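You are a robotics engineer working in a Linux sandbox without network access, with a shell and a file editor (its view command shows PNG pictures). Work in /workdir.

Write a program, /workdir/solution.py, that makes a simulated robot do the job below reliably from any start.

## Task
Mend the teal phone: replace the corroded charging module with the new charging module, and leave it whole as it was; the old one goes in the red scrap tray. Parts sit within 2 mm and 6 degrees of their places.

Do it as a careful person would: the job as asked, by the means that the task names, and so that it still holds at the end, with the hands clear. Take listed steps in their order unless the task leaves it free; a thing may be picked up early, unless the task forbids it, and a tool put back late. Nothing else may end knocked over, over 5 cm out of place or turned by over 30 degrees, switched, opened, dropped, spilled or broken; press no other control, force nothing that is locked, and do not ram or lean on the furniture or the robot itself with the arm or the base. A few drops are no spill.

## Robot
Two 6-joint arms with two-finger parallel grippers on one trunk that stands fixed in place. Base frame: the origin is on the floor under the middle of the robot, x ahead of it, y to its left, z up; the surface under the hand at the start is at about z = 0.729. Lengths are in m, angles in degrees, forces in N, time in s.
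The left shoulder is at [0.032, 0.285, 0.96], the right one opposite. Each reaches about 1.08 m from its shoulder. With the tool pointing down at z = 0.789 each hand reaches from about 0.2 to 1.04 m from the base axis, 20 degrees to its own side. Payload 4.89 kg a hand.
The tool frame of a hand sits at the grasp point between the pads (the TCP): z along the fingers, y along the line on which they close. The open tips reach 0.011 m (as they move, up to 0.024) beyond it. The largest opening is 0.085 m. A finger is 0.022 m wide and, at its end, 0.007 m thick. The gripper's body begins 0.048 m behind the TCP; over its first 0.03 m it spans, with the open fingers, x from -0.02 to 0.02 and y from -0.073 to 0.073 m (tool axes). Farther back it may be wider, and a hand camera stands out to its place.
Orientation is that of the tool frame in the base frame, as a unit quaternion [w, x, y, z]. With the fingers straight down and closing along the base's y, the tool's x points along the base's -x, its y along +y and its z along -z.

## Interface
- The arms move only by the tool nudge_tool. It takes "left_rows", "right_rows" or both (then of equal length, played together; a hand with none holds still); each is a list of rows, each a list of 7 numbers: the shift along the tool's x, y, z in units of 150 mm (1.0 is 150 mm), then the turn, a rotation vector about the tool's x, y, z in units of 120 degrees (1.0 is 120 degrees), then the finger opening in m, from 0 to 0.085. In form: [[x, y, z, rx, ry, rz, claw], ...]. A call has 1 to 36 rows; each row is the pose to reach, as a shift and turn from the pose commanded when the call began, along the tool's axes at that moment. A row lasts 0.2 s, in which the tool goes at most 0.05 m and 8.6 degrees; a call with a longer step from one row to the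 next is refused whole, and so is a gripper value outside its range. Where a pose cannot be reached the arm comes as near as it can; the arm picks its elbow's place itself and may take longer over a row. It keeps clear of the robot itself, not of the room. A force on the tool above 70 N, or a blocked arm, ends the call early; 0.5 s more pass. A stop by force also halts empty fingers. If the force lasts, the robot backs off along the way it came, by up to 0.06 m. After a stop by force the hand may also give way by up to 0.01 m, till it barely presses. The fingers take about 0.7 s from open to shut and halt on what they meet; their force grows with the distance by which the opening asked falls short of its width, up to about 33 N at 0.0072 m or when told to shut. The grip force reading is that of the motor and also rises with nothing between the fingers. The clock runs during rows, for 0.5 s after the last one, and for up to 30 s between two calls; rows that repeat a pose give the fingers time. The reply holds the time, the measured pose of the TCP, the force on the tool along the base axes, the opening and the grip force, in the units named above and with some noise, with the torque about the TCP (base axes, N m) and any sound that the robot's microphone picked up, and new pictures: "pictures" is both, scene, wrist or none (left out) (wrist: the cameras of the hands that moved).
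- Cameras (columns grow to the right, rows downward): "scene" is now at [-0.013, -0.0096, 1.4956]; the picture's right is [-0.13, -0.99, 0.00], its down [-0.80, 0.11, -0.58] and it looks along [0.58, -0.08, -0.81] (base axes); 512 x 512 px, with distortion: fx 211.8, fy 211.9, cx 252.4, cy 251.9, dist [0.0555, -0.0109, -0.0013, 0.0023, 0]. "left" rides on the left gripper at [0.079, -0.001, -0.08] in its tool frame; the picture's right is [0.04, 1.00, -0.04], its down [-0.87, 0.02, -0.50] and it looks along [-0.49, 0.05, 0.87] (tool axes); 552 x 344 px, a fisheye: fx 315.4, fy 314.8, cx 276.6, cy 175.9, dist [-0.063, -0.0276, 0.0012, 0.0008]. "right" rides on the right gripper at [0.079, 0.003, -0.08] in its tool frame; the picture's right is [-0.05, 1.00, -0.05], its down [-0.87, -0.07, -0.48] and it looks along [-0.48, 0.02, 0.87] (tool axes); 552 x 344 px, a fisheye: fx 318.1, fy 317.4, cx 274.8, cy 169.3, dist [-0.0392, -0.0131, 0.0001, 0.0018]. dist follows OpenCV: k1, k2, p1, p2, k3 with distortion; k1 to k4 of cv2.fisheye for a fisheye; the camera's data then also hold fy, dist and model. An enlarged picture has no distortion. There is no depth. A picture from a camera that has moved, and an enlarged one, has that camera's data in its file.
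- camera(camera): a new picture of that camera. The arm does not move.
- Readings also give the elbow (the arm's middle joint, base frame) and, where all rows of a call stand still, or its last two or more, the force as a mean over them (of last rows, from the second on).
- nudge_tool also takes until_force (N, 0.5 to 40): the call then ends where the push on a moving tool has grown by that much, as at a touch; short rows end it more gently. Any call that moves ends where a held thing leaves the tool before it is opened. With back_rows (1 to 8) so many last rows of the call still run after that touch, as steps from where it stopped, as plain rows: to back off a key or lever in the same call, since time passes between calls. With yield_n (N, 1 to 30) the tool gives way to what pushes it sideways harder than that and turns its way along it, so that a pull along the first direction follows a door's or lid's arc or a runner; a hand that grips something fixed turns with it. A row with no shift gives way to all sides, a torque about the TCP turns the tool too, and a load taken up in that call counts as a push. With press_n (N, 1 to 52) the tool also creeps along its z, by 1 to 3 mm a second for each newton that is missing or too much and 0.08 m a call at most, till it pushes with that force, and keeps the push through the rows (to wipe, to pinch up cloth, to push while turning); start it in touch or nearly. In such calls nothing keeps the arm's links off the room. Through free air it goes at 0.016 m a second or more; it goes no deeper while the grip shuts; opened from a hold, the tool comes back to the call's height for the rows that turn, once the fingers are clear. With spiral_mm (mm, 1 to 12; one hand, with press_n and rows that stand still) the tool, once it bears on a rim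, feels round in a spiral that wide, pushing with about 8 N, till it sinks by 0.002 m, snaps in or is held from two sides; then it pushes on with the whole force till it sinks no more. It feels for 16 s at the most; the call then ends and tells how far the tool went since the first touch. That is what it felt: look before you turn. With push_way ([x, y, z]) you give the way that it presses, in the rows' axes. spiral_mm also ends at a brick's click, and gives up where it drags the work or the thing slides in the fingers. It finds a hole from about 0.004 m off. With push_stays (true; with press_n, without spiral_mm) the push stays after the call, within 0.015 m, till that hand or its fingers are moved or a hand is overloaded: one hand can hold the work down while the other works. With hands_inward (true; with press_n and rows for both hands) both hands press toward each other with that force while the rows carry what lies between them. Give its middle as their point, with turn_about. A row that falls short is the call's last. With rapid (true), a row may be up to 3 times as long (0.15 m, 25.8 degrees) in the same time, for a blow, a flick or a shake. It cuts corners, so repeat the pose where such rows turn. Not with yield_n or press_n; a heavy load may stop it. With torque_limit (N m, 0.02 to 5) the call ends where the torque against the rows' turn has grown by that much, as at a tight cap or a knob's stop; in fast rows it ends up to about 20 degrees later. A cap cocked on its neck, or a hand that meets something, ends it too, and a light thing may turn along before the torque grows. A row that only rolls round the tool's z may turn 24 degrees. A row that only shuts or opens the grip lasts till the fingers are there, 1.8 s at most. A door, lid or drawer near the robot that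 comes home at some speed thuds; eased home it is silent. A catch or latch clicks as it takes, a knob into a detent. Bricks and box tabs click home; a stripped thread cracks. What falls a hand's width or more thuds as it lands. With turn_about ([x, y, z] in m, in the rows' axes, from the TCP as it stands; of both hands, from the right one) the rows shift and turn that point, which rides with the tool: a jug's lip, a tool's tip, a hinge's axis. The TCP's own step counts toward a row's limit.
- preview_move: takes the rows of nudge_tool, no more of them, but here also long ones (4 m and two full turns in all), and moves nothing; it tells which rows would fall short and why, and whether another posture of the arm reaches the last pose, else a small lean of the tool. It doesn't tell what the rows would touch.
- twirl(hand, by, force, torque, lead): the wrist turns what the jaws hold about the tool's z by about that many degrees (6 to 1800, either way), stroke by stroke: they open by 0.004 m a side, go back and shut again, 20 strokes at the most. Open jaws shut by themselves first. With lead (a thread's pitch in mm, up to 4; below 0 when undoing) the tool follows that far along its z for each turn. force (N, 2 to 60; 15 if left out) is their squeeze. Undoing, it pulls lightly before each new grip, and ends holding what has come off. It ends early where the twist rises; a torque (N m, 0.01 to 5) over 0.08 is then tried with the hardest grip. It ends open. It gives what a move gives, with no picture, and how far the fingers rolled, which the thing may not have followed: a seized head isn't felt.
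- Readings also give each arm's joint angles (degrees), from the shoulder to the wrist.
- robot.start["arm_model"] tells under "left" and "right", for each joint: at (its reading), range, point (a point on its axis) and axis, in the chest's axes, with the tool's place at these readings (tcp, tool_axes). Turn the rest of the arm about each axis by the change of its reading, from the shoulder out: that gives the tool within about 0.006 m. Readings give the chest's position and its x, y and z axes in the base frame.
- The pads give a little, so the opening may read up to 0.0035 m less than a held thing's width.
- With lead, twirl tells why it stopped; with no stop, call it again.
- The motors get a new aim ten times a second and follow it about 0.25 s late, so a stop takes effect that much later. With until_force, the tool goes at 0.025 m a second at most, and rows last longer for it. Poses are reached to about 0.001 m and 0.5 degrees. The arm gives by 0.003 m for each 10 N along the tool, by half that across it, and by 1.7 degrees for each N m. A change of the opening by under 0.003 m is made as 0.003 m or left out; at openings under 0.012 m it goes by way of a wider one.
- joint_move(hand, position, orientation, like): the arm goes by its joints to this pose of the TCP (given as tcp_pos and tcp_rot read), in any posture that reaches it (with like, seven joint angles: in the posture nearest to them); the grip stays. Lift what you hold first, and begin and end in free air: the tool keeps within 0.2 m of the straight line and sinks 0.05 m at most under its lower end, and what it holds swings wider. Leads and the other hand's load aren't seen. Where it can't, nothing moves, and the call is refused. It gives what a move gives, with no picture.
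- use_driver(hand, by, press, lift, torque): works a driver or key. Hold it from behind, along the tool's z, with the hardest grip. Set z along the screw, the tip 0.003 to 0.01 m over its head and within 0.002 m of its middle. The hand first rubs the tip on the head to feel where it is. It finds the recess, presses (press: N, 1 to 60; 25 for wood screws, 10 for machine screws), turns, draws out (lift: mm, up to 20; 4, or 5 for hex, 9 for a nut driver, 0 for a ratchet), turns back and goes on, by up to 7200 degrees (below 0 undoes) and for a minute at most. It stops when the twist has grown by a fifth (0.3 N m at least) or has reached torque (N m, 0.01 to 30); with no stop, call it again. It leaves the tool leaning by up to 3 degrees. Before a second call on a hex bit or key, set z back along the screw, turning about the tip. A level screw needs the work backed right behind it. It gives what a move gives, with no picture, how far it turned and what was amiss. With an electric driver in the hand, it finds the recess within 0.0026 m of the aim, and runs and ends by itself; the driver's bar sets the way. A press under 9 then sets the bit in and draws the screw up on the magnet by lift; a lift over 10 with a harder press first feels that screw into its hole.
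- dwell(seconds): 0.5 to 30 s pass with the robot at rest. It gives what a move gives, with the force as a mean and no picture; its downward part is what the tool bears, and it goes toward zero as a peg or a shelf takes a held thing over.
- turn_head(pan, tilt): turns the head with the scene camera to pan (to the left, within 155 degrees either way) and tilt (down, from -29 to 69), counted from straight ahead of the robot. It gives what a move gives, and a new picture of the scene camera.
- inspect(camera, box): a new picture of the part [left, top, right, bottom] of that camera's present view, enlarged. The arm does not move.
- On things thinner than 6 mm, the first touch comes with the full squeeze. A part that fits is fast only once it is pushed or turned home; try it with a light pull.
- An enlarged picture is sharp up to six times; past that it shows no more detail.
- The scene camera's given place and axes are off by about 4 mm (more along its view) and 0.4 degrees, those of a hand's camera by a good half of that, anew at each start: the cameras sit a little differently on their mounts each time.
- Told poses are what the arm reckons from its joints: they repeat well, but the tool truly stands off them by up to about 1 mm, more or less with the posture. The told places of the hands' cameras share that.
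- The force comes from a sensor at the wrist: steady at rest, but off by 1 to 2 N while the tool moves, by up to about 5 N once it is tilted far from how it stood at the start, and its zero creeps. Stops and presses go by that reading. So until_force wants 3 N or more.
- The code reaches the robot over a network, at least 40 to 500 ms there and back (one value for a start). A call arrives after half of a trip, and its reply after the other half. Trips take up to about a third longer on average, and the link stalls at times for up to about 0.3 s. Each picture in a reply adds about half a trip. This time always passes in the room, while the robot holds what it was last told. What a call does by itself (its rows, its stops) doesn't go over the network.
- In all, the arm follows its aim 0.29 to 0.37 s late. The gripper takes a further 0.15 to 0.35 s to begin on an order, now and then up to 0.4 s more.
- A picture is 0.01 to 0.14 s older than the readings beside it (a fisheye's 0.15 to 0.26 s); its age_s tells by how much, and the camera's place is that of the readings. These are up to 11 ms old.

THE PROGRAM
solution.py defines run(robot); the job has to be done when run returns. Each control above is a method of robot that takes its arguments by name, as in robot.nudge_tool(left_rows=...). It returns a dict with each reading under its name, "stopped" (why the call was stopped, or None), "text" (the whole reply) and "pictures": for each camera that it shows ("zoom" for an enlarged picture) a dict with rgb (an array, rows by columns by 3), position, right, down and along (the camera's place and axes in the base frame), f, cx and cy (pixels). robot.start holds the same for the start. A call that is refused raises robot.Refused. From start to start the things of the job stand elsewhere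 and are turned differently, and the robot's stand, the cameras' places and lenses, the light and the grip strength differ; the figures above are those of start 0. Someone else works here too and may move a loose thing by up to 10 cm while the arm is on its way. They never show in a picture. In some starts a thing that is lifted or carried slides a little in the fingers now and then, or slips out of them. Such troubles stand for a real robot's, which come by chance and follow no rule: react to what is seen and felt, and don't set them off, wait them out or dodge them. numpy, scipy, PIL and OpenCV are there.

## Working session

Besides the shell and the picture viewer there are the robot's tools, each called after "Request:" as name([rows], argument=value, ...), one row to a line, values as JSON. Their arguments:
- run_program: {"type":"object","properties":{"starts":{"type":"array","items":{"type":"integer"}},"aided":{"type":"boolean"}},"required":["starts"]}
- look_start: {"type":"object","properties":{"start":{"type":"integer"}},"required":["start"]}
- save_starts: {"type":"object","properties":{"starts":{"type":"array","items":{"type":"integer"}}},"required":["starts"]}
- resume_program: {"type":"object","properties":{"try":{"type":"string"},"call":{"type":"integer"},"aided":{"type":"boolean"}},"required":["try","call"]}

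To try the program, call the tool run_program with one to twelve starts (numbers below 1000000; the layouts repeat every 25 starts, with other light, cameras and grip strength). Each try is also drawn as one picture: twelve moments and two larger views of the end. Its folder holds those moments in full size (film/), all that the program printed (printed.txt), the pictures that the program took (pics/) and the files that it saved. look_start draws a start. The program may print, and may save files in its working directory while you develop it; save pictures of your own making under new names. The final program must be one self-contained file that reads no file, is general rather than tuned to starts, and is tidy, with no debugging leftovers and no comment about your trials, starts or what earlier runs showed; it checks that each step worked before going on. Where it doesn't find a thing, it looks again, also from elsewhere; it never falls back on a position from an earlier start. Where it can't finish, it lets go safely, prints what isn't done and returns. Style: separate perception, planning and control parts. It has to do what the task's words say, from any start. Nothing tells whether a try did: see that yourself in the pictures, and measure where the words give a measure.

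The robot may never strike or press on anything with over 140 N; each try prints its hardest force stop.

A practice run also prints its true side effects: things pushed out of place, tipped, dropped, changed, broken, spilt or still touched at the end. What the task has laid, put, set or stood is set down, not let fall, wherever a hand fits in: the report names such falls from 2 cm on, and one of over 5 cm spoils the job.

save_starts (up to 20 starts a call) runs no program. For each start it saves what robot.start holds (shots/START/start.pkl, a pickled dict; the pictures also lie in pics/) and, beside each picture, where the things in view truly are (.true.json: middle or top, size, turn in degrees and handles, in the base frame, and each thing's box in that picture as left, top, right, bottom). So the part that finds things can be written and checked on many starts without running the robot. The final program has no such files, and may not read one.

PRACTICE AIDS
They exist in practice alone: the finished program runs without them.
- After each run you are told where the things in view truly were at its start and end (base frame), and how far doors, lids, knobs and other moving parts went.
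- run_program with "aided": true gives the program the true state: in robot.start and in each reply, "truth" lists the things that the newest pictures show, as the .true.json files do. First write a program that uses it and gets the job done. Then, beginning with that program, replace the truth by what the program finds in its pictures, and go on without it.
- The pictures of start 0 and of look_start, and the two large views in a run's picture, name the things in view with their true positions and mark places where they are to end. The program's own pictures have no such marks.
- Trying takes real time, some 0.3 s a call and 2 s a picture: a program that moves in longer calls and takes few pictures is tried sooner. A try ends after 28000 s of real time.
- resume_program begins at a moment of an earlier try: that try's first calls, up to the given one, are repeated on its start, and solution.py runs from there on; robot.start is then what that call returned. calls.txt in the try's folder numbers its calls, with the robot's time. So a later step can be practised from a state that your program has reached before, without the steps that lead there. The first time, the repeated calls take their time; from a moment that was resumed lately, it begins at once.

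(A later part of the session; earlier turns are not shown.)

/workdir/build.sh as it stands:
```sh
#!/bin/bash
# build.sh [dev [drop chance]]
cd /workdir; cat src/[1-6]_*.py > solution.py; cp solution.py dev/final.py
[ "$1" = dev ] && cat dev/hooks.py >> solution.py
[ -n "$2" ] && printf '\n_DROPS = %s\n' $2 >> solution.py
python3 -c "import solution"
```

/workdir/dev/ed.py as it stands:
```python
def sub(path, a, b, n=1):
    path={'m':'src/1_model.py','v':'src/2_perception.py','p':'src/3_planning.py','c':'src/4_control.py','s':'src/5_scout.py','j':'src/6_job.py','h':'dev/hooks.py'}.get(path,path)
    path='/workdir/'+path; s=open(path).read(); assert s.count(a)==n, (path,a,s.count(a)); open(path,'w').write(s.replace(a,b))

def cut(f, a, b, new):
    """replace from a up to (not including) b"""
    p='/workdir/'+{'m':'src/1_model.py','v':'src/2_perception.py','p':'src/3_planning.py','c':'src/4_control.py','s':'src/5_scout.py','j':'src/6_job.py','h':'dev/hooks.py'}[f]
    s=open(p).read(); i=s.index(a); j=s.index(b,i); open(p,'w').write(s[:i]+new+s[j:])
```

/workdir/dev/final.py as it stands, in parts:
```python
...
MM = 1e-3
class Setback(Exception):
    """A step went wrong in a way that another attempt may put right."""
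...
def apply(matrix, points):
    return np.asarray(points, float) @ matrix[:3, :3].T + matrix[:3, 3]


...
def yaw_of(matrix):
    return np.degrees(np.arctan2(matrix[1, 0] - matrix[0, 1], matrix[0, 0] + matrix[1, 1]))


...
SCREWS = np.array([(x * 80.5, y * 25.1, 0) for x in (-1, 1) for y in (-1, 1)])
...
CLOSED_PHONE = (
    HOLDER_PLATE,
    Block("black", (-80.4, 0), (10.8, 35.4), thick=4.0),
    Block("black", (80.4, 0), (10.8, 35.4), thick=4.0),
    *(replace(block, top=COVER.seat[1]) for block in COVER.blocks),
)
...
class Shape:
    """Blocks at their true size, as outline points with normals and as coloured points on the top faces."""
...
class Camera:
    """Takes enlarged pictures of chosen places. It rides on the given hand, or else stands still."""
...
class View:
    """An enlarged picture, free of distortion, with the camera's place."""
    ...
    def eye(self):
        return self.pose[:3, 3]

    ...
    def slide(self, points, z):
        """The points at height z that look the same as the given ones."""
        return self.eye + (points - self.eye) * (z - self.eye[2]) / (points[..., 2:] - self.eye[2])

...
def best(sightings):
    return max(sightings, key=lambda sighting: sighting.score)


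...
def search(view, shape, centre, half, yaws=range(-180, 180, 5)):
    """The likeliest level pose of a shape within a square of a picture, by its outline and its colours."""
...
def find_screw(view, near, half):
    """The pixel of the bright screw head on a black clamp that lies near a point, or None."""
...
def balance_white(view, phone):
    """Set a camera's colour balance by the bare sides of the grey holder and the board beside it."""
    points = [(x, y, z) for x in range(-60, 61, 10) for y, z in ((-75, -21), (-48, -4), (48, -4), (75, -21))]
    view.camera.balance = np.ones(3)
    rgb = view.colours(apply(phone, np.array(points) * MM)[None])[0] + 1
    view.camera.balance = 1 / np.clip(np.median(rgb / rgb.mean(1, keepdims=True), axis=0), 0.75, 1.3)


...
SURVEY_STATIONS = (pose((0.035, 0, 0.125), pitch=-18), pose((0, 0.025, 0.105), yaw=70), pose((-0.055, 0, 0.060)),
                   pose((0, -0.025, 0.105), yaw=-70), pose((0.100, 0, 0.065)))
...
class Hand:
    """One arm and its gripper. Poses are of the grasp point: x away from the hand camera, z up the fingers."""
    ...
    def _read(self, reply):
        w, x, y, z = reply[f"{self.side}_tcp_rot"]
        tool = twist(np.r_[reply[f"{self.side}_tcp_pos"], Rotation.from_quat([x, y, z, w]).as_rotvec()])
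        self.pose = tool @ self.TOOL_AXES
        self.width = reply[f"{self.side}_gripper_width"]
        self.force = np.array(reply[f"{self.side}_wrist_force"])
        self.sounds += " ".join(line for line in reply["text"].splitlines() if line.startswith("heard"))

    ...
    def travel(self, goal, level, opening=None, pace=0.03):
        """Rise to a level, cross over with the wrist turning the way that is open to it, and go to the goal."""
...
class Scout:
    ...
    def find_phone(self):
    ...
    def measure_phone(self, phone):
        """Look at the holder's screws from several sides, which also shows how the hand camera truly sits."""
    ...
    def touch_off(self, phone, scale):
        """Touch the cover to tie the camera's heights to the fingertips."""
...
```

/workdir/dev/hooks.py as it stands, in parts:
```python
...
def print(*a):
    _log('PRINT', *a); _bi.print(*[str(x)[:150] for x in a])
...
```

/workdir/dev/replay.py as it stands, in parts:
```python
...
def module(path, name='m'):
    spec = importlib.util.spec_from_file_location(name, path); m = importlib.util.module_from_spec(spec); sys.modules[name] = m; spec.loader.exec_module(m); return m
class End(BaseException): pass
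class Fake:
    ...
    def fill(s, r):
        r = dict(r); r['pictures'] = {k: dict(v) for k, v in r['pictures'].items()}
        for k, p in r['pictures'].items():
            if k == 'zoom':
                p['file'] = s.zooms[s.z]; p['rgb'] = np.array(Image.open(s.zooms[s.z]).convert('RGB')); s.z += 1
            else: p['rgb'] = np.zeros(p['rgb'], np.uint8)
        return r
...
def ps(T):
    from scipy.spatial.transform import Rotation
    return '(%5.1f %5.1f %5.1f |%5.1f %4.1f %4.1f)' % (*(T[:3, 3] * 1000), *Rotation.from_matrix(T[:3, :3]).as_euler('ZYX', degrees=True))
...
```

```bash
cd /workdir && cat > /tmp/e.py <<'E'
from ed import sub, cut
cut('s', '    def measure_phone(self, phone):', '    def touch_off(', '''    def measure_phone(self, phone):
        """Look at the holder's screws from several sides, which also shows how the hand camera truly sits."""
        views, scale = [], 1.0
        self.wrist.correction = np.eye(4)
        for station in 2 * SURVEY_STATIONS:
            self.hand.travel(phone @ station, phone[2, 3] + 0.06, opening=0.012)
            view = self.wrist.look(apply(phone, SCREWS * (1.3, 2.4, 0) * MM))
            if not views:
                phone = best(search(view, Shape(CLOSED_PHONE), view.slide(phone[:3, 3], phone[2, 3] + lift), 0.03,
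                                    yaw_of(phone) + np.arange(-8, 9)) for lift in np.arange(-0.024, 0.025, 0.006)).pose
                balance_white(view, phone)
            views.append(view)
            marks = screw_marks(views, phone, scale)
            if len(marks) >= 3:
                phone, scale, self.wrist.correction, miss = survey_holder(marks, phone)
                if len(views) >= len(SURVEY_STATIONS) and len(marks) >= 9 and miss < 0.3:
                    return phone, scale
        raise Setback("the holder's screws were not seen clearly")

''')
sub('v', '''def survey_holder(marks, guess):
    """The phone's pose and size and the hand camera's true seat, from (view, screw, pixel) marks.
''', '''def screw_marks(views, phone, scale):
    """Each screw of the holder that some pictures show, as a (view, screw, pixel)."""
    marks = [(view, screw, find_screw(view, apply(phone, screw * scale * MM), 0.021))
             for view in views for screw in SCREWS]
    return [mark for mark in marks if mark[2] is not None]


def survey_holder(marks, guess):
    """The phone's pose and size and the hand camera's true seat, from marks of the screws.
''')
sub('s', 'for scale in (0.96, 1.01)]', 'for scale in (0.95, 1.0, 1.05)]')
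E
PYTHONPATH=dev python3 /tmp/e.py && sed -n 36,62p src/5_scout.py && ./build.sh dev && cat > dev/surv_test.py <<'E'
import sys; sys.path.insert(0,'/workdir/dev')
from replay import *
import re,time
m=module('/workdir/dev/final.py')
seen={}
for r in sorted(glob.glob('/workdir/runs/0*')):
    if os.path.exists(r+'/calls.pkl') and os.path.exists(r+'/log.txt') and ' survey ' in open(r+'/log.txt').read() and int(os.path.basename(r)[:3])>=20: seen[int(r.split('start')[1])]=r
for k,r in sorted(seen.items()):
    if len(sys.argv)>1 and str(k) not in sys.argv[1:]: continue
    f=Fake(r)
    # only hand and picture calls up to the fifth wrist view are needed
    hand=m.Hand(f,'right'); sc=m.Scout(f,hand); pics=[]; last=f.start
    for n,kw,rep in f.calls:
        if isinstance(rep,str): continue
        if 'right_tcp_pos' in rep: last=rep
        if n=='inspect':
            pics.append((kw['camera'],f.fill(rep)['pictures']['zoom'],last))
            if sum(p[0]=='right' for p in pics)==5: break
    def look(cam,points):
        if not pics: raise End()
        c,p,l=pics.pop(0); assert c==cam.name; hand._read(l); return m.View(p,cam)
    m.Camera.look=look; hand.travel=lambda *a,**k:None; sc.face=lambda *a:None
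    log=[]; old=m.survey_holder
    def sh(marks,g): o=old(marks,g); log.append((len(marks),o)); return o
    m.survey_holder=sh; t=time.time()
    try:
        v,ph=sc.find_phone(); ph2,s=sc.measure_phone(ph); ok='ok'
    except End: ok='MORE'
    m.survey_holder=old; o=log[-1][1]
    print(k,ok,[l[0] for l in log],ps(o[0]),'%.4f'%o[1],ps(o[2]),'%.3f'%o[3],'scene',(ph[:2,3]-o[0][:2,3])*1000,'%.1fs'%(time.time()-t))
E
./build.sh && ./build.sh dev && python3 dev/surv_test.py
```

```text
                return view, sighting.pose
        raise Setback("the phone is not to be seen")

    def measure_phone(self, phone):
        """Look at the holder's screws from several sides, which also shows how the hand camera truly sits."""
        views, scale = [], 1.0
        self.wrist.correction = np.eye(4)
        for station in 2 * SURVEY_STATIONS:
            self.hand.travel(phone @ station, phone[2, 3] + 0.06, opening=0.012)
            view = self.wrist.look(apply(phone, SCREWS * (1.3, 2.4, 0) * MM))
            if not views:
                phone = best(search(view, Shape(CLOSED_PHONE), view.slide(phone[:3, 3], phone[2, 3] + lift), 0.03,
                                    yaw_of(phone) + np.arange(-8, 9)) for lift in np.arange(-0.024, 0.025, 0.006)).pose
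                balance_white(view, phone)
            views.append(view)
            marks = screw_marks(views, phone, scale)
            if len(marks) >= 3:
                phone, scale, self.wrist.correction, miss = survey_holder(marks, phone)
                if len(views) >= len(SURVEY_STATIONS) and len(marks) >= 9 and miss < 0.3:
                    return phone, scale
        raise Setback("the holder's screws were not seen clearly")

    def touch_off(self, phone, scale):
        """Touch the cover to tie the camera's heights to the fingertips."""
        top = phone @ pose((0, 0, COVER.seat[1] * scale * MM + finger_reach(0.02)))
        self.hand.travel(raised(top, 0.012), top[2, 3] + 0.02, opening=0.02)
        if not self.hand.feel(raised(top, -0.014)):
25 ok [4, 6, 10, 12] (609.8  38.7 755.2 |-17.5  0.0  0.0) 0.9999 ( -0.9  -2.1  -1.4 |  0.2 -0.1 -0.1) 0.037 scene [10.22 10.99] 1.0s
26 ok [4, 6, 10, 12] (671.5 -45.2 765.7 |  0.1  0.0  0.0) 0.9831 ( -0.5  -0.3  -0.3 |  0.0 -0.2 -0.1) 0.027 scene [  2.72 -13.73] 1.0s
27 ok [4, 6, 10, 12] (656.0  53.5 751.0 | 12.1  0.0  0.0) 0.9980 ( -0.2  -1.7  -0.8 | -0.2  0.0  0.2) 0.023 scene [10.98 -0.4 ] 1.0s
28 ok [4, 6, 10, 12] (690.3  18.9 766.2 |  8.6  0.0  0.0) 0.9413 ( -0.6   0.1  -0.3 |  0.0 -0.0 -0.3) 0.051 scene [12.78  5.3 ] 1.1s
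31 ok [4, 6, 9, 11] (631.1  29.5 754.8 | 14.9  0.0  0.0) 1.0219 (  0.9  -1.2  -0.7 |  0.0  0.1 -0.1) 0.051 scene [-3.56  5.  ] 0.9s
32 ok [4, 6, 10, 12] (643.8 -36.3 748.6 |-12.3  0.0  0.0) 0.9862 ( -1.9  -1.9  -0.9 |  0.2  0.5  0.1) 0.032 scene [-5.72 -8.15] 1.0s
50 ok [4, 6, 8, 10] (609.8  38.5 761.6 |-17.5  0.0  0.0) 1.0002 ( -2.2   0.3   0.1 | -0.0  0.3 -0.2) 0.038 scene [-0.68  7.34] 1.0s
51 ok [4, 6, 10, 12] (670.4 -44.9 763.1 |  0.1  0.0  0.0) 0.9806 ( -0.5  -2.1  -1.0 |  0.1 -0.0  0.0) 0.025 scene [7.46 0.46] 1.0s
52 ok [4, 6, 10, 12] (656.0  53.0 747.0 | 12.2  0.0  0.0) 0.9986 ( -2.2  -3.7  -1.7 |  0.2 -0.1  0.1) 0.036 scene [0.11 0.07] 1.0s
53 ok [4, 6, 10, 12] (689.1  18.7 764.0 |  8.7  0.0  0.0) 0.9395 (  0.1  -1.9  -1.4 | -0.2  0.1 -0.0) 0.065 scene [9.85 6.22] 1.0s
54 ok [4, 6, 10, 12] (610.6  43.2 760.6 | 17.7  0.0  0.0) 0.9662 ( -1.1  -3.1  -1.1 |  0.0  0.1 -0.1) 0.023 scene [13.   -0.99] 1.0s
55 ok [4, 6, 10, 12] (729.7 -86.9 749.4 | 14.8  0.0  0.0) 0.9500 (  0.5  -0.7  -0.5 |  0.2 -0.0  0.1) 0.021 scene [-6.73 -4.89] 0.9s
56 ok [4, 6, 10, 12] (630.6  30.6 754.6 | 15.1  0.0  0.0) 1.0219 ( -0.7  -1.0  -0.6 | -0.1  0.3 -0.0) 0.034 scene [-17.81   0.86] 1.0s
57 ok [4, 6, 10, 12] (643.7 -35.8 754.4 |-12.1  0.0  0.0) 0.9855 (  1.2   1.2   0.5 | -0.1 -0.0  0.2) 0.055 scene [-0.96  2.03] 1.0s
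58 ok [3, 5, 9, 11] (675.7 -53.4 750.6 | 14.3  0.0  0.0) 0.9769 (  0.2  -1.9  -0.6 | -0.0  0.2 -0.2) 0.028 scene [-2.54  4.42] 1.0s
59 ok [4, 6, 10, 12] (639.7  74.1 756.7 | -1.5  0.0  0.0) 0.9707 (  0.3   1.5   0.7 |  0.1  0.3 -0.3) 0.039 scene [-2.5  -1.14] 1.0s
75 ok [4, 6, 10, 12] (609.9  38.8 758.4 |-17.4  0.0  0.0) 0.9989 ( -2.4   1.4   0.6 | -0.0  0.2 -0.2) 0.030 scene [-0.76  7.11] 1.0s
76 ok [4, 6, 10, 12] (670.8 -45.2 759.1 |  0.2  0.0  0.0) 0.9828 ( -0.7  -1.1  -0.6 | -0.1  0.3 -0.2) 0.035 scene [10.57  4.38] 1.1s
77 ok [4, 6, 10, 12] (655.3  54.6 745.2 | 12.2  0.0  0.0) 0.9968 (  1.6  -4.3  -1.4 |  0.0 -0.1  0.0) 0.029 scene [ 0.87 -5.07] 1.1s
78 ok [4, 6, 10, 12] (690.2  19.0 768.1 |  8.7  0.0  0.0) 0.9387 (  0.0  -0.5  -0.1 |  0.0  0.6 -0.2) 0.048 scene [ 9.3  -2.01] 1.1s
79 ok [4, 6, 10, 12] (610.1  43.2 762.9 | 17.8  0.0  0.0) 0.9684 ( -0.2   0.4  -0.0 |  0.2  0.1  0.0) 0.038 scene [ -3.87 -11.42] 1.0s
80 ok [4, 6, 10, 12] (730.2 -86.8 749.8 | 14.7  0.0  0.0) 0.9485 ( -1.3  -0.8  -0.6 |  0.1  0.2 -0.3) 0.032 scene [-10.71   5.28] 1.0s
81 ok [4, 6, 10, 12] (630.3  29.1 756.6 | 15.1  0.0  0.0) 1.0217 ( -2.3  -1.0  -1.6 | -0.1  0.3  0.3) 0.042 scene [-6.69 -1.25] 1.1s
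82 ok [4, 6, 10, 12] (644.1 -35.9 752.3 |-12.2  0.0  0.0) 0.9861 ( -1.3  -0.9  -0.3 |  0.0  0.1 -0.1) 0.036 scene [-9.61 -4.93] 0.9s
83 ok [6, 8, 12, 14] (675.5 -52.7 751.8 | 14.3  0.0  0.0) 0.9777 ( -0.5   0.8  -2.3 | -0.3  0.2 -0.1) 0.046 scene [ 5.92 -9.81] 0.9s
84 ok [4, 6, 10, 12] (639.5  73.6 754.4 | -1.7  0.0  0.0) 0.9701 (  0.6   2.2   0.8 |  0.1  0.1  0.1) 0.035 scene [-2.29 -0.66] 1.0s
100 ok [4, 6, 10, 12] (609.8  38.7 757.8 |-17.4  0.0  0.0) 1.0007 ( -1.2  -3.5  -1.7 | -0.3  0.2 -0.1) 0.034 scene [-0.66  3.55] 1.0s
101 ok [4, 6, 10, 12] (671.2 -45.6 765.5 |  0.0  0.0  0.0) 0.9831 ( -1.0  -0.1  -0.3 | -0.2  0.2 -0.3) 0.038 scene [1.87 0.39] 1.0s
102 ok [4, 6, 9, 12] (656.2  53.3 751.5 | 12.2  0.0  0.0) 1.0003 (  0.7   0.1   0.1 | -0.0  0.0 -0.0) 0.029 scene [-14.54  -0.23] 0.9s
103 ok [4, 6, 10, 12] (689.4  18.7 766.2 |  8.7  0.0  0.0) 0.9414 ( -2.9  -4.4  -1.8 |  0.1  0.1 -0.2) 0.039 scene [ 6.14 13.11] 1.1s
104 ok [4, 6, 10, 12] (610.4  43.5 766.0 | 17.8  0.0  0.0) 0.9700 (  0.7  -0.1  -0.1 | -0.0  0.2  0.2) 0.042 scene [ 5.99 -8.46] 1.0s
105 ok [4, 6, 10, 12] (729.3 -86.4 748.4 | 14.9  0.0  0.0) 0.9523 (  0.4  -1.5  -0.9 | -0.4 -0.2 -0.1) 0.033 scene [-20.03   4.88] 0.9s
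106 ok [4, 6, 10, 12] (630.5  29.9 752.7 | 15.0  0.0  0.0) 1.0222 ( -1.8  -0.2  -0.3 |  0.1  0.3 -0.2) 0.031 scene [ 7.6  -5.76] 1.0s
107 ok [4, 6, 9, 11] (643.7 -36.0 752.9 |-12.2  0.0  0.0) 0.9858 ( -0.7  -1.1  -0.8 | -0.0 -0.0 -0.1) 0.031 scene [-2.03 -1.2 ] 1.0s
108 ok [4, 6, 10, 12] (675.3 -53.8 752.4 | 14.3  0.0  0.0) 0.9785 (  0.2  -0.9  -0.4 |  0.1  0.5 -0.0) 0.034 scene [-4.74 -5.1 ] 1.0s
109 ok [4, 6, 10, 12] (639.7  74.1 754.9 | -1.6  0.0  0.0) 0.9718 (  0.6  -0.0  -0.2 | -0.1  0.0 -0.1) 0.015 scene [ 4.31 -1.14] 1.0s
```

```bash
cd /workdir && PYTHONPATH=dev python3 -c "
from ed import sub
sub('s','phone[2, 3] + lift), 0.03,','phone[2, 3] + lift), 0.04,')" && ./build.sh && ./build.sh dev && rm -rf old/src_036 && cp -r src old/src_036
```

```text
(no output)
```

Request:
run_program(starts=[103,125,126,127,128,129,130,131,132,133,134])

```text
start 103: the program ran to its end; ended at 493 s after 271 calls; force stops 0; side effects: none; picture: runs/036_start103/film.png
truly, at the start (base frame, m): phone body middle [0.69, 0.018, 0.768], turned -81.0 degrees; charging module middle [0.639, -0.098, 0.756], turned -115.0 degrees; teal back cover middle [0.69, 0.018, 0.772], turned -81.0 degrees; scrap top [0.7, -0.202, 0.75], turned -52.0 degrees; red scrap tray middle [0.7, -0.202, 0.756], turned -52.0 degrees; phone holder middle [0.69, 0.018, 0.755], turned -81.0 degrees; port repair parts board middle [0.695, 0.033, 0.746], turned -87.0 degrees
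truly, at the end (base frame, m): phone body middle [0.69, 0.018, 0.768], turned -81.0 degrees; charging module middle [0.645, 0.011, 0.769], turned -81.0 degrees; teal back cover middle [0.69, 0.018, 0.772], turned -81.0 degrees; corroded charging module middle [0.702, -0.205, 0.752], turned -140.0 degrees; scrap top [0.7, -0.202, 0.75], turned -52.0 degrees; red scrap tray middle [0.7, -0.202, 0.756], turned -52.0 degrees
The phone is mended and the corroded module lies in the scrap tray.

start 125: the program ran to its end; ended at 499 s after 265 calls; force stops 0; side effects: none; picture: runs/036_start125/film.png
truly, at the start (base frame, m): phone body middle [0.61, 0.039, 0.76], turned -108.0 degrees; charging module middle [0.57, -0.068, 0.746], turned -83.0 degrees; teal back cover middle [0.61, 0.039, 0.764], turned -108.0 degrees; scrap top [0.636, -0.201, 0.741], turned 148.0 degrees; red scrap tray middle [0.636, -0.201, 0.747], turned 148.0 degrees; phone holder middle [0.61, 0.039, 0.747], turned -108.0 degrees; port repair parts board middle [0.63, 0.058, 0.736], turned -91.0 degrees; port repair leaflet middle [0.898, 0.04, 0.862], turned -94.0 degrees
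truly, at the end (base frame, m): phone body middle [0.61, 0.038, 0.76], turned -107.0 degrees; charging module middle [0.564, 0.053, 0.761], turned -107.0 degrees; teal back cover middle [0.61, 0.038, 0.764], turned -107.0 degrees; corroded charging module middle [0.636, -0.208, 0.743], turned -125.0 degrees; scrap top [0.637, -0.201, 0.741], turned 148.0 degrees; red scrap tray middle [0.637, -0.201, 0.747], turned 148.0 degrees
The phone is mended and the corroded module lies in the scrap tray.

start 126: the program ran to its end; ended at 529 s after 272 calls; force stops 0; side effects: none; picture: runs/036_start126/film.png
truly, at the start (base frame, m): phone body middle [0.671, -0.045, 0.765], turned -90.0 degrees; charging module middle [0.6, -0.148, 0.752], turned -95.0 degrees; teal back cover middle [0.671, -0.045, 0.769], turned -90.0 degrees; scrap top [0.671, -0.291, 0.746], turned 170.0 degrees; red scrap tray middle [0.671, -0.291, 0.752], turned 170.0 degrees; port repair parts board middle [0.673, -0.022, 0.742], turned -95.0 degrees; phone holder middle [0.671, -0.045, 0.752], turned -90.0 degrees; port repair leaflet middle [0.94, -0.036, 0.867], turned -97.0 degrees
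truly, at the end (base frame, m): phone body middle [0.671, -0.045, 0.765], turned -90.0 degrees; charging module middle [0.624, -0.045, 0.766], turned -90.0 degrees; teal back cover middle [0.671, -0.045, 0.769], turned -90.0 degrees; corroded charging module middle [0.669, -0.283, 0.748], turned 90.0 degrees; scrap top [0.672, -0.291, 0.746], turned 170.0 degrees; red scrap tray middle [0.672, -0.291, 0.752], turned 170.0 degrees; phone holder middle [0.671, -0.045, 0.752], turned -90.0 degrees; port repair parts board middle [0.673, -0.022, 0.742], turned -95.0 degrees; label feeder middle [0.594, 0.719, 0.772], turned -101.0 degrees
The phone is mended and the corroded module lies in the scrap tray.

start 127: the program ran to its end; ended at 565 s after 314 calls; force stops 0; side effects: none; picture: runs/036_start127/film.png
truly, at the start (base frame, m): phone body middle [0.656, 0.053, 0.755], turned -78.0 degrees; charging module middle [0.6, -0.086, 0.741], turned -86.0 degrees; teal back cover middle [0.656, 0.053, 0.758], turned -78.0 degrees; scrap top [0.7, -0.172, 0.735], turned 151.0 degrees; red scrap tray middle [0.7, -0.172, 0.741], turned 151.0 degrees; phone holder middle [0.656, 0.053, 0.741], turned -78.0 degrees; port repair parts board middle [0.652, 0.052, 0.731], turned -86.0 degrees
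truly, at the end (base frame, m): phone body middle [0.656, 0.054, 0.755], turned -78.0 degrees; charging module middle [0.609, 0.043, 0.755], turned -78.0 degrees; teal back cover middle [0.656, 0.054, 0.758], turned -78.0 degrees; corroded charging module middle [0.704, -0.176, 0.737], turned -120.0 degrees; scrap top [0.7, -0.172, 0.735], turned 151.0 degrees; red scrap tray middle [0.7, -0.172, 0.741], turned 151.0 degrees
Trying again: stopped in row 7 (right hand): the held thing left the tool; the commanded pose is now the measured one
Trying again: the fingers do not get down beside the link strip
The phone is mended and the corroded module lies in the scrap tray.

start 128: the program ran to its end; ended at 479 s after 268 calls; force stops 0; side effects: none; picture: runs/036_start128/film.png
truly, at the start (base frame, m): phone body middle [0.69, 0.018, 0.768], turned -81.0 degrees; charging module middle [0.639, -0.098, 0.756], turned -115.0 degrees; teal back cover middle [0.69, 0.018, 0.772], turned -81.0 degrees; scrap top [0.7, -0.202, 0.75], turned -52.0 degrees; port repair parts board middle [0.695, 0.033, 0.746], turned -87.0 degrees; phone holder middle [0.69, 0.018, 0.755], turned -81.0 degrees; red scrap tray middle [0.7, -0.202, 0.756], turned -52.0 degrees; port repair leaflet middle [0.966, 0.088, 0.871], turned -86.0 degrees
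truly, at the end (base frame, m): phone body middle [0.691, 0.018, 0.768], turned -81.0 degrees; charging module middle [0.646, 0.011, 0.769], turned -81.0 degrees; teal back cover middle [0.691, 0.018, 0.772], turned -81.0 degrees; corroded charging module middle [0.704, -0.205, 0.752], turned -140.0 degrees; scrap top [0.7, -0.202, 0.75], turned -52.0 degrees; red scrap tray middle [0.7, -0.202, 0.756], turned -52.0 degrees
The phone is mended and the corroded module lies in the scrap tray.

start 129: the program ran to its end; ended at 567 s after 269 calls; force stops 0; side effects: none; picture: runs/036_start129/film.png
truly, at the start (base frame, m): phone body middle [0.61, 0.043, 0.766], turned -72.0 degrees; charging module middle [0.564, -0.101, 0.753], turned -92.0 degrees; teal back cover middle [0.61, 0.043, 0.769], turned -72.0 degrees; scrap top [0.632, -0.192, 0.747], turned -91.0 degrees; red scrap tray middle [0.632, -0.192, 0.753], turned -91.0 degrees; phone holder middle [0.61, 0.043, 0.753], turned -72.0 degrees; port repair parts board middle [0.629, 0.031, 0.743], turned -92.0 degrees; port repair leaflet middle [0.902, 0.029, 0.868], turned -91.0 degrees
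truly, at the end (base frame, m): phone body middle [0.611, 0.043, 0.766], turned -72.0 degrees; charging module middle [0.566, 0.029, 0.767], turned -72.0 degrees; teal back cover middle [0.611, 0.043, 0.769], turned -72.0 degrees; corroded charging module middle [0.631, -0.195, 0.749], turned -180.0 degrees; scrap top [0.633, -0.192, 0.747], turned -91.0 degrees; red scrap tray middle [0.633, -0.192, 0.753], turned -91.0 degrees
The phone is mended and the corroded module lies in the scrap tray.

start 130: the program ran to its end; ended at 602 s after 309 calls; force stops 0; side effects: none; picture: runs/036_start130/film.png
truly, at the start (base frame, m): phone body middle [0.729, -0.086, 0.751], turned -75.0 degrees; charging module middle [0.664, -0.222, 0.738], turned 105.0 degrees; teal back cover middle [0.729, -0.086, 0.754], turned -75.0 degrees; scrap top [0.751, -0.34, 0.732], turned -171.0 degrees; red scrap tray middle [0.751, -0.34, 0.738], turned -171.0 degrees; phone holder middle [0.729, -0.086, 0.738], turned -75.0 degrees; port repair parts board middle [0.738, -0.101, 0.728], turned -94.0 degrees
truly, at the end (base frame, m): phone body middle [0.729, -0.086, 0.751], turned -75.0 degrees; charging module middle [0.685, -0.098, 0.752], turned -75.0 degrees; teal back cover middle [0.729, -0.086, 0.754], turned -75.0 degrees; corroded charging module middle [0.745, -0.335, 0.734], turned 177.0 degrees; scrap top [0.751, -0.34, 0.732], turned -171.0 degrees; red scrap tray middle [0.751, -0.34, 0.738], turned -171.0 degrees; phone holder middle [0.729, -0.086, 0.738], turned -75.0 degrees; port repair parts board middle [0.738, -0.101, 0.728], turned -94.0 degrees
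Trying again: stopped in row 1 (right hand): the held thing left the tool; the commanded pose is now the measured one
Trying again: stopped in row 5 (right hand): the held thing left the tool; the commanded pose is now the measured one
Trying again: the new module does not lie in its seat
Trying again: the fingers did not close on the new module
The phone is mended and the corroded module lies in the scrap tray.

start 131: the program ran to its end; ended at 490 s after 266 calls; force stops 0; side effects: none; picture: runs/036_start131/film.png
truly, at the start (base frame, m): phone body middle [0.631, 0.03, 0.758], turned -75.0 degrees; charging module middle [0.607, -0.09, 0.743], turned -102.0 degrees; teal back cover middle [0.631, 0.03, 0.761], turned -75.0 degrees; scrap top [0.697, -0.16, 0.737], turned 32.0 degrees; red scrap tray middle [0.697, -0.16, 0.743], turned 32.0 degrees; phone holder middle [0.631, 0.03, 0.744], turned -75.0 degrees; port repair leaflet middle [0.923, 0.036, 0.858], turned -87.0 degrees; port repair parts board middle [0.657, 0.043, 0.733], turned -86.0 degrees
truly, at the end (base frame, m): phone body middle [0.631, 0.03, 0.758], turned -75.0 degrees; charging module middle [0.583, 0.017, 0.758], turned -75.0 degrees; teal back cover middle [0.631, 0.03, 0.761], turned -75.0 degrees; corroded charging module middle [0.691, -0.159, 0.739], turned 125.0 degrees; scrap top [0.697, -0.16, 0.737], turned 32.0 degrees; red scrap tray middle [0.697, -0.16, 0.743], turned 32.0 degrees
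The phone is mended and the corroded module lies in the scrap tray.

start 132: the program ran to its end; ended at 474 s after 268 calls; force stops 0; side effects: none; picture: runs/036_start132/film.png
truly, at the start (base frame, m): phone body middle [0.644, -0.036, 0.755], turned -102.0 degrees; charging module middle [0.589, -0.144, 0.741], turned -93.0 degrees; teal back cover middle [0.644, -0.036, 0.758], turned -102.0 degrees; scrap top [0.641, -0.247, 0.735], turned 4.0 degrees; red scrap tray middle [0.641, -0.247, 0.741], turned 4.0 degrees; phone holder middle [0.644, -0.036, 0.742], turned -102.0 degrees; port repair parts board middle [0.658, -0.02, 0.732], turned -93.0 degrees
truly, at the end (base frame, m): phone body middle [0.644, -0.036, 0.755], turned -102.0 degrees; charging module middle [0.597, -0.027, 0.756], turned -102.0 degrees; teal back cover middle [0.644, -0.036, 0.758], turned -102.0 degrees; corroded charging module middle [0.635, -0.24, 0.737], turned 90.0 degrees; scrap top [0.642, -0.247, 0.735], turned 4.0 degrees; red scrap tray middle [0.642, -0.247, 0.741], turned 4.0 degrees; phone holder middle [0.644, -0.036, 0.742], turned -102.0 degrees; port repair parts board middle [0.658, -0.02, 0.732], turned -93.0 degrees
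The phone is mended and the corroded module lies in the scrap tray.

start 133: the program ran to its end; ended at 476 s after 266 calls; force stops 0; side effects: none; picture: runs/036_start133/film.png
truly, at the start (base frame, m): phone body middle [0.675, -0.054, 0.754], turned -76.0 degrees; charging module middle [0.599, -0.167, 0.741], turned -89.0 degrees; teal back cover middle [0.675, -0.054, 0.758], turned -76.0 degrees; scrap top [0.688, -0.27, 0.735], turned 99.0 degrees; red scrap tray middle [0.688, -0.27, 0.741], turned 99.0 degrees; phone holder middle [0.675, -0.054, 0.741], turned -76.0 degrees; port repair parts board middle [0.671, -0.04, 0.731], turned -93.0 degrees; port repair leaflet middle [0.94, -0.049, 0.856], turned -95.0 degrees
truly, at the end (base frame, m): phone body middle [0.676, -0.053, 0.754], turned -76.0 degrees; charging module middle [0.63, -0.065, 0.755], turned -76.0 degrees; teal back cover middle [0.676, -0.053, 0.758], turned -76.0 degrees; corroded charging module middle [0.686, -0.273, 0.737], turned -170.0 degrees; scrap top [0.688, -0.27, 0.735], turned 99.0 degrees; red scrap tray middle [0.688, -0.27, 0.741], turned 99.0 degrees; phone holder middle [0.676, -0.053, 0.741], turned -76.0 degrees; port repair parts board middle [0.671, -0.04, 0.731], turned -93.0 degrees
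The phone is mended and the corroded module lies in the scrap tray.

start 134: the program ran to its end; ended at 532 s after 273 calls; force stops 0; side effects: none; picture: runs/036_start134/film.png
truly, at the start (base frame, m): phone body middle [0.64, 0.074, 0.757], turned -92.0 degrees; charging module middle [0.621, -0.042, 0.743], turned -75.0 degrees; teal back cover middle [0.64, 0.074, 0.76], turned -92.0 degrees; scrap top [0.721, -0.122, 0.737], turned -103.0 degrees; red scrap tray middle [0.721, -0.122, 0.743], turned -103.0 degrees; phone holder middle [0.64, 0.074, 0.743], turned -92.0 degrees; port repair parts board middle [0.666, 0.088, 0.733], turned -83.0 degrees
truly, at the end (base frame, m): phone body middle [0.64, 0.074, 0.757], turned -91.0 degrees; charging module middle [0.593, 0.075, 0.757], turned -92.0 degrees; teal back cover middle [0.64, 0.074, 0.76], turned -91.0 degrees; corroded charging module middle [0.717, -0.126, 0.74], turned 160.0 degrees; scrap top [0.721, -0.122, 0.737], turned -103.0 degrees; red scrap tray middle [0.721, -0.122, 0.743], turned -103.0 degrees
The phone is mended and the corroded module lies in the scrap tray.
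```

```bash
cd /workdir && grep -n "PRINT" runs/036_start127/log.txt runs/036_start130/log.txt | cut -c1-160; cat dev/best.sh dev/ctx.sh
```

```text
runs/036_start127/log.txt:269:151 281.3 PRINT Trying again: stopped in row 7 (right hand): the held thing left the tool; the commanded pose is now the measured 
runs/036_start127/log.txt:320:163 302.5 PRINT Trying again: the fingers do not get down beside the link strip
runs/036_start127/log.txt:584:313 561.7 PRINT The phone is mended and the corroded module lies in the scrap tray.
runs/036_start130/log.txt:159: 92 186.4 PRINT Trying again: stopped in row 1 (right hand): the held thing left the tool; the commanded pose is now the measured 
runs/036_start130/log.txt:178:105 213.8 PRINT Trying again: stopped in row 5 (right hand): the held thing left the tool; the commanded pose is now the measured 
runs/036_start130/log.txt:375:159 324.8 PRINT Trying again: the new module does not lie in its seat
runs/036_start130/log.txt:386:166 341.5 PRINT Trying again: the fingers did not close on the new module
runs/036_start130/log.txt:571:308 598.1 PRINT The phone is mended and the corroded module lies in the scrap tray.
#!/bin/bash
# best.sh run from to [cols]: log lines, of the fits of a call only the best; no moves
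awk -v a=$2 -v b=$3 '$1>=a && $1<=b' /workdir/runs/$1/log.txt | python3 -c "
import sys,re
b=None
def fl():
    global b
    if b: print(b[2][:${4:-170}])
    b=None
for l in sys.stdin:
    l=re.sub(' +',' ',l.strip()); w=l.split()
    if len(w)<3 or w[2].startswith('mv'): continue
    if w[2] in('fit','search'):
        k=(w[0],w[2],re.search(r'[\[ ]\d[\d, ]*\]? score',l).group()); s=float(l.split('score ')[1].split()[0])
        if b and b[0]!=k: fl()
        if not b or s>b[1]: b=(k,s,l)
    else: fl(); print(l[:${4:-170}])
fl()"
#!/bin/bash
# ctx.sh run from to : log lines of these calls
awk -v a=$2 -v b=$3 '$1>=a && $1<=b' /workdir/runs/$1/log.txt | sed 's/ *the force on the tool changed.*/ TOUCH/; s/  */ /g' | cut -c1-${4:-190}
```

```bash
cd /workdir && dev/best.sh 036_start127 147 200 150; echo; dev/ctx.sh 036_start130 86 108 170; dev/best.sh 036_start130 105 185 150
```

```text
150 279.3 -carry
151 281.3 PRINT Trying again: stopped in row 7 (right hand): the held thing left the tool; the commanded pose is now the measured one
151 281.3 -let_go
153 284.0 == put_in link strip
155 286.0 fit link strip [28] score 0.00 seat (-185.6 -173.9 14.1 | -0.0 0.3 -0.4) chg (-0.0 -0.0 0.0 | 0.0 0.0 0.0)
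155 286.0 -hunt link strip
155 286.0 -seek link strip
157 289.7 search link strip 29 score 0.69 (483.6 -196.1 730.6 | -165.0 0.0 0.0)
157 289.7 fit link strip [29] score 0.77 seat (-219.9 -206.7 -27.3 | -179.5 -6.3 0.1) chg (-9.7 3.4 -19.4 | -2.4 13.7 -0.7)
159 294.1 fit link strip [29, 30] score 0.85 seat (-220.4 -207.0 -29.6 | -178.6 0.4 -0.3) chg (0.1 -0.2 0.9 | -0.1 -0.9 0.4)
159 294.1 fit link strip [30] score 0.95 seat (-220.8 -207.0 -29.1 | -178.6 0.1 -0.3) chg (0.4 0.0 0.6 | 0.0 -0.3 -0.1)
159 294.1 -grasp link strip
163 302.5 PRINT Trying again: the fingers do not get down beside the link strip
163 302.5 -let_go
165 305.2 == put_in link strip
168 308.6 fit link strip [31] score 0.00 seat (-220.8 -207.0 -29.1 | 1.4 0.0 0.0) chg (0.0 0.0 0.0 | 0.0 0.0 0.0)
168 308.6 -hunt link strip
168 308.6 -seek link strip
170 311.9 search link strip 32 score 0.64 (417.9 -178.1 730.6 | -165.0 0.0 0.0)
170 311.9 fit link strip [32] score 0.81 seat (-281.1 -175.3 -28.9 | 1.5 0.1 -0.0) chg (3.7 1.7 -10.4 | -1.4 0.1 -0.0)
172 316.3 fit link strip [32, 33] score 0.79 seat (-282.0 -175.6 -27.7 | 1.5 -0.3 0.2) chg (-0.6 -0.4 1.7 | 0.0 9.8 0.2)
172 316.3 fit link strip [33] score 0.95 seat (-281.5 -175.6 -29.0 | 1.5 0.2 0.1) chg (0.4 -0.0 -1.3 | -0.0 0.5 -0.0)
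172 316.3 -grasp link strip
178 328.9 -carry
180 331.3 fit link strip [34] score 0.89 seat (-257.0 -241.5 16.8 | -1.1 -8.3 -0.1) chg (2.0 -0.3 -1.3 | -1.0 -0.5 -0.1)
180 331.3 slide link strip (1.2 -0.3 3.3 | -1.1 -8.5 0.0)
180 331.3 -lower
184 339.7 rest -1.3
188 345.4 fit link strip [35] score 0.94 seat (-258.6 -240.6 -30.4 | 0.9 -0.9 0.1) chg (-1.1 0.2 0.8 | 1.0 -1.0 0.0)
188 345.4 -grasp link strip
194 357.8 -carry
196 362.8 fit link strip [36] score 0.89 seat (0.2 -0.8 16.0 | 0.1 0.3 -0.0) chg (-0.2 -0.5 1.6 | 0.2 0.4 0.1)
196 362.8 slide link strip (-0.2 -0.5 1.6 | 0.2 0.4 0.1)
196 362.8 -lower
200 369.2 rest 0.5

 86 175.8 mv tip (-50.9 -1.0 28.8 | 89.8 0.1 -0.1) err [ 0.42 1.14 -0.36] w 38.0/37.9 g 0 f [-0.7 0.5 -0.8] 
 87 175.8 fit corroded module [16] score 0.83 seat (-0.4 0.1 -0.2 | 0.1 0.0 -0.0) chg (-0.4 0.1 -0.2 | 0.1 0.0 -0.0) 
 87 175.8 -grasp corroded module
 88 178.8 mv tip (-50.6 -0.1 20.3 | 89.8 0.1 -0.1) err [-0.03 0.12 -0.5 ] w 26.0/25.9 g 0 f [0. 0.2 0. ] 
 89 180.4 mv F tip (-50.4 -0.0 8.9 | 89.8 0.1 -0.1) err [-0.23 0.02 -0.13] w 26.0/25.9 g 0 f [-0.5 -0.5 -0.4] 
 90 182.4 mv F tip (-50.3 0.2 2.9 | 89.8 0.1 -0.1) err [-0.23 -0.18 -0.73] w 26.0/25.9 g 0 f [-0.5 -0.2 1. ] 
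 91 185.1 mv tip (-50.8 0.0 3.1 | 90.3 0.0 -0.2) err [0. 0. 0.] w 22.0/20.9 g 17 f [-2. 0.2 1.9] ): the held thing left the tool; the comma
 92 186.4 mv tip (-50.7 -0.1 3.1 | 90.1 0.0 -0.3) err [0. 0. 0.] w 22.0/20.9 g 13 f [-1.3 -0.3 2.8] ): the held thing left the tool; the comma
 92 186.4 PRINT Trying again: stopped in row 1 (right hand): the held thing left the tool; the commanded pose is now the measured one
 92 186.4 -let_go
 93 187.8 mv tip (-50.8 -0.1 3.1 | 90.1 0.0 -0.2) err [0. 0. 0.] w 22.0/20.9 g 2 f [-0.6 0.3 0.4] 
 94 189.2 mv tip (-50.6 -0.3 22.8 | 90.1 0.0 -0.2) err [-0.2 0.2 0.2] w 20.7/20.9 g 0 f [-0.3 0.3 -0.8] 
 94 189.2 == scrap corroded module
 95 194.4 mv tip (-50.7 -0.1 29.8 | 0.1 -0.0 0.1) err [0.07 0.22 0.07] w 56.0/55.7 g 0 f [-0.9 0.2 -0.4] 
 96 194.4 fit corroded module [17] score 0.96 seat (-0.4 -0.2 -0.0 | -0.1 -0.1 0.1) chg (0.0 -0.3 0.2 | -0.1 -0.1 0.1) 
 96 194.4 -grasp corroded module
 97 197.4 mv tip (-50.7 -0.2 21.6 | 0.1 -0.0 0.1) err [0.06 0.07 0. ] w 42.8/42.7 g 0 f [-0.9 -0.4 -0.1] 
 98 199.3 mv F tip (-50.4 0.2 9.3 | 0.1 -0.0 0.1) err [-0.14 -0.33 -0.08] w 42.8/42.7 g 0 f [-0.1 0. -0.4] 
 99 201.3 mv F tip (-50.4 0.1 2.9 | 0.1 -0.0 0.1) err [-0.14 -0.23 -0.08] w 42.8/42.7 g 0 f [-0.5 -0.1 0.3] 
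100 203.2 mv tip (-50.5 -0.4 3.2 | 0.1 0.0 0.0) err [-0.14 0.17 -0.88] w 39.5/38.7 g 2 f [-1.1 0. 2.8] 
101 205.2 mv tip (-50.5 -0.4 3.3 | 0.1 0.0 0.0) err [-0.14 0.17 -0.98] w 39.5/34.7 g 20 f [-1.4 -0.5 3. ] 
102 207.4 mv tip (-50.5 -0.5 18.1 | 0.1 0.0 0.0) err [-0.14 0.27 0.22] w 39.5/34.7 g 19 f [-0.4 0.2 -0.4] heard: pop 
102 207.4 -carry
103 211.2 mv tip (-42.6 -256.1 17.1 | -94.6 -0.2 -0.0) err [-0.44 0.25 -0.47] w 39.5/34.7 g 19 f [-0.4 0.1 0.4] 
104 211.2 tray 18 score 0.69 (749.0 -330.6 736.8 | 0.0 0.0 0.0) [None, None]
104 211.2 -carry
105 213.8 mv tip (-43.3 -240.8 16.1 | -105.0 -0.2 0.0) err [0. 0. 0.] w 32.9/34.7 g 0 f [-0.7 0.2 0. ] ): the held thing left the tool; the comma
105 213.8 PRINT Trying again: stopped in row 5 (right hand): the held thing left the tool; the commanded pose is now the measured one
105 213.8 -let_go
106 215.4 mv tip (-43.2 -240.7 17.3 | -105.0 -0.2 0.0) err [-0.1 -0.1 0.1] w 42.8/42.7 g 0 f [-0.8 0.2 0.5] 
107 216.4 mv tip (-43.5 -241.1 29.6 | -105.0 -0.2 0.1) err [ 0.1 0.3 -0.2] w 42.8/42.7 g 0 f [-0.8 -0.1 -0.3] 
107 216.4 == scrap corroded module
108 220.6 mv tip (-42.7 -240.9 42.2 | -15.2 -0.3 -0.2) err [-0.3 0.09 -0.28] w 37.6/37.9 g 0 f [-0.3 -0.1 -0.4] 
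105 213.8 PRINT Trying again: stopped in row 5 (right hand): the held thing left the tool; the commanded pose is now the measured one
105 213.8 -let_go
107 216.4 == scrap corroded module
109 220.6 fit corroded module [19] score 0.06 seat (6.2 -242.9 13.6 | -106.9 -0.2 -0.0) chg (2.3 -0.3 0.0 | -1.8 -0.0 -0.0)
109 220.6 -hunt corroded module
109 220.6 -seek corroded module
111 226.4 search corroded module 20 score 0.69 (744.4 -330.3 735.3 | -95.0 0.0 0.0)
111 226.4 fit corroded module [20] score 0.92 seat (2.5 -240.8 -13.8 | -107.3 -0.3 -0.4) chg (-0.1 0.2 4.0 | 2.6 -20.3 -1.3)
113 233.2 fit corroded module [20, 21] score 0.75 seat (2.6 -240.0 -15.5 | -106.7 1.4 -3.8) chg (-0.8 -0.1 -1.8 | 0.7 1.9 -3.4)
113 233.2 fit corroded module [21] score 0.80 seat (3.4 -240.5 -18.4 | -108.3 -1.0 0.4) chg (0.4 1.2 -2.6 | -1.5 -1.7 2.9)
115 236.6 tray 22 score 0.81 (753.4 -341.1 736.8 | 10.0 0.0 0.0) [None, None]
115 236.6 == put_in new module
115 236.6 -hunt new module
117 240.3 newcomer new module 23 (399.4 -110.6 734.9 | 104.6 0.0 0.0) None
117 240.3 -seek new module
119 244.6 search new module 24 score 0.07 (411.8 -137.7 724.4 | 25.0 0.0 0.0)
119 244.6 fit new module [24] score 0.22 seat (-285.8 41.5 6.9 | -4.9 13.1 -6.2) chg (-2.3 0.4 2.1 | -5.0 -6.8 -4.5)
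119 244.6 -seek overturned new module
121 248.0 search overturned new module 25 score 0.08 (395.1 -132.4 757.0 | -160.0 0.0 0.0)
121 248.0 fit overturned new module [25] score 0.25 seat (-268.3 33.7 -27.1 | 174.7 -19.6 6.5) chg (-0.7 -1.0 1.7 | -14.6 -0.3 1.3)
123 253.1 search new module 26 score 0.62 (672.4 -224.3 731.4 | -165.0 0.0 0.0)
123 253.1 -seek new module
125 256.7 search new module 27 score 0.72 (670.2 -220.5 735.3 | -165.0 0.0 0.0)
125 256.7 fit new module [27] score 0.96 seat (-43.3 -114.3 -12.6 | -179.5 -0.4 -0.0) chg (9.6 0.1 15.8 | 0.3 -0.4 -0.0)
127 261.1 fit new module [27, 28] score 0.95 seat (-43.4 -114.4 -12.7 | -179.5 -0.4 0.1) chg (0.0 0.1 -0.2 | 0.0 0.2 0.1)
127 261.1 fit new module [28] score 0.95 seat (-43.3 -114.6 -13.2 | -179.4 0.0 -0.0) chg (-0.1 0.1 -0.5 | 0.0 0.4 -0.1)
127 261.1 -grasp new module
133 273.8 -carry
135 277.6 fit new module [29] score 0.96 seat (-214.2 -173.5 12.9 | 90.2 -0.4 0.0) chg (0.2 -0.3 -0.0 | 0.2 -0.1 0.1)
135 277.6 slide new module (0.2 -0.3 -0.0 | 0.2 -0.1 0.1)
135 277.6 -lower
139 285.4 rest 0.5
143 296.2 fit new module [30] score 0.92 seat (-214.6 -174.0 -27.6 | 89.8 -0.4 0.1) chg (-0.0 -0.2 0.3 | 0.0 -0.4 -0.2)
143 296.2 -grasp new module
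149 309.1 -carry
151 313.3 fit new module [31] score 0.95 seat (-1.4 0.8 13.0 | 0.3 0.3 0.2) chg (-0.8 0.9 0.3 | 0.3 0.2 0.1)
151 313.3 slide new module (-0.8 0.9 0.3 | 0.3 0.2 0.1)
151 313.3 -lower
155 319.2 rest 1.2
159 324.8 fit new module [32] score 0.94 seat (-0.9 -0.1 2.5 | -0.1 0.1 -0.2) chg (-0.2 -0.1 0.0 | 0.0 0.0 0.1)
159 324.8 PRINT Trying again: the new module does not lie in its seat
159 324.8 -let_go
159 324.8 == put_in new module
161 326.9 fit new module [33] score 0.94 seat (-0.9 -0.3 2.5 | -0.2 -0.1 0.1) chg (-0.1 -0.2 0.1 | -0.1 -0.1 0.1)
161 326.9 -grasp new module
166 341.5 PRINT Trying again: the fingers did not close on the new module
166 341.5 -let_go
168 344.3 == put_in new module
170 348.5 fit new module [34] score 0.94 seat (-0.3 -0.5 1.5 | 0.4 0.2 -0.3) chg (0.6 -0.2 -1.0 | 0.6 0.2 -0.3)
170 348.5 -press_home new module
173 357.8 proud 1.6
183 373.1 proud 0.2
184 374.1 == put_in link strip
```

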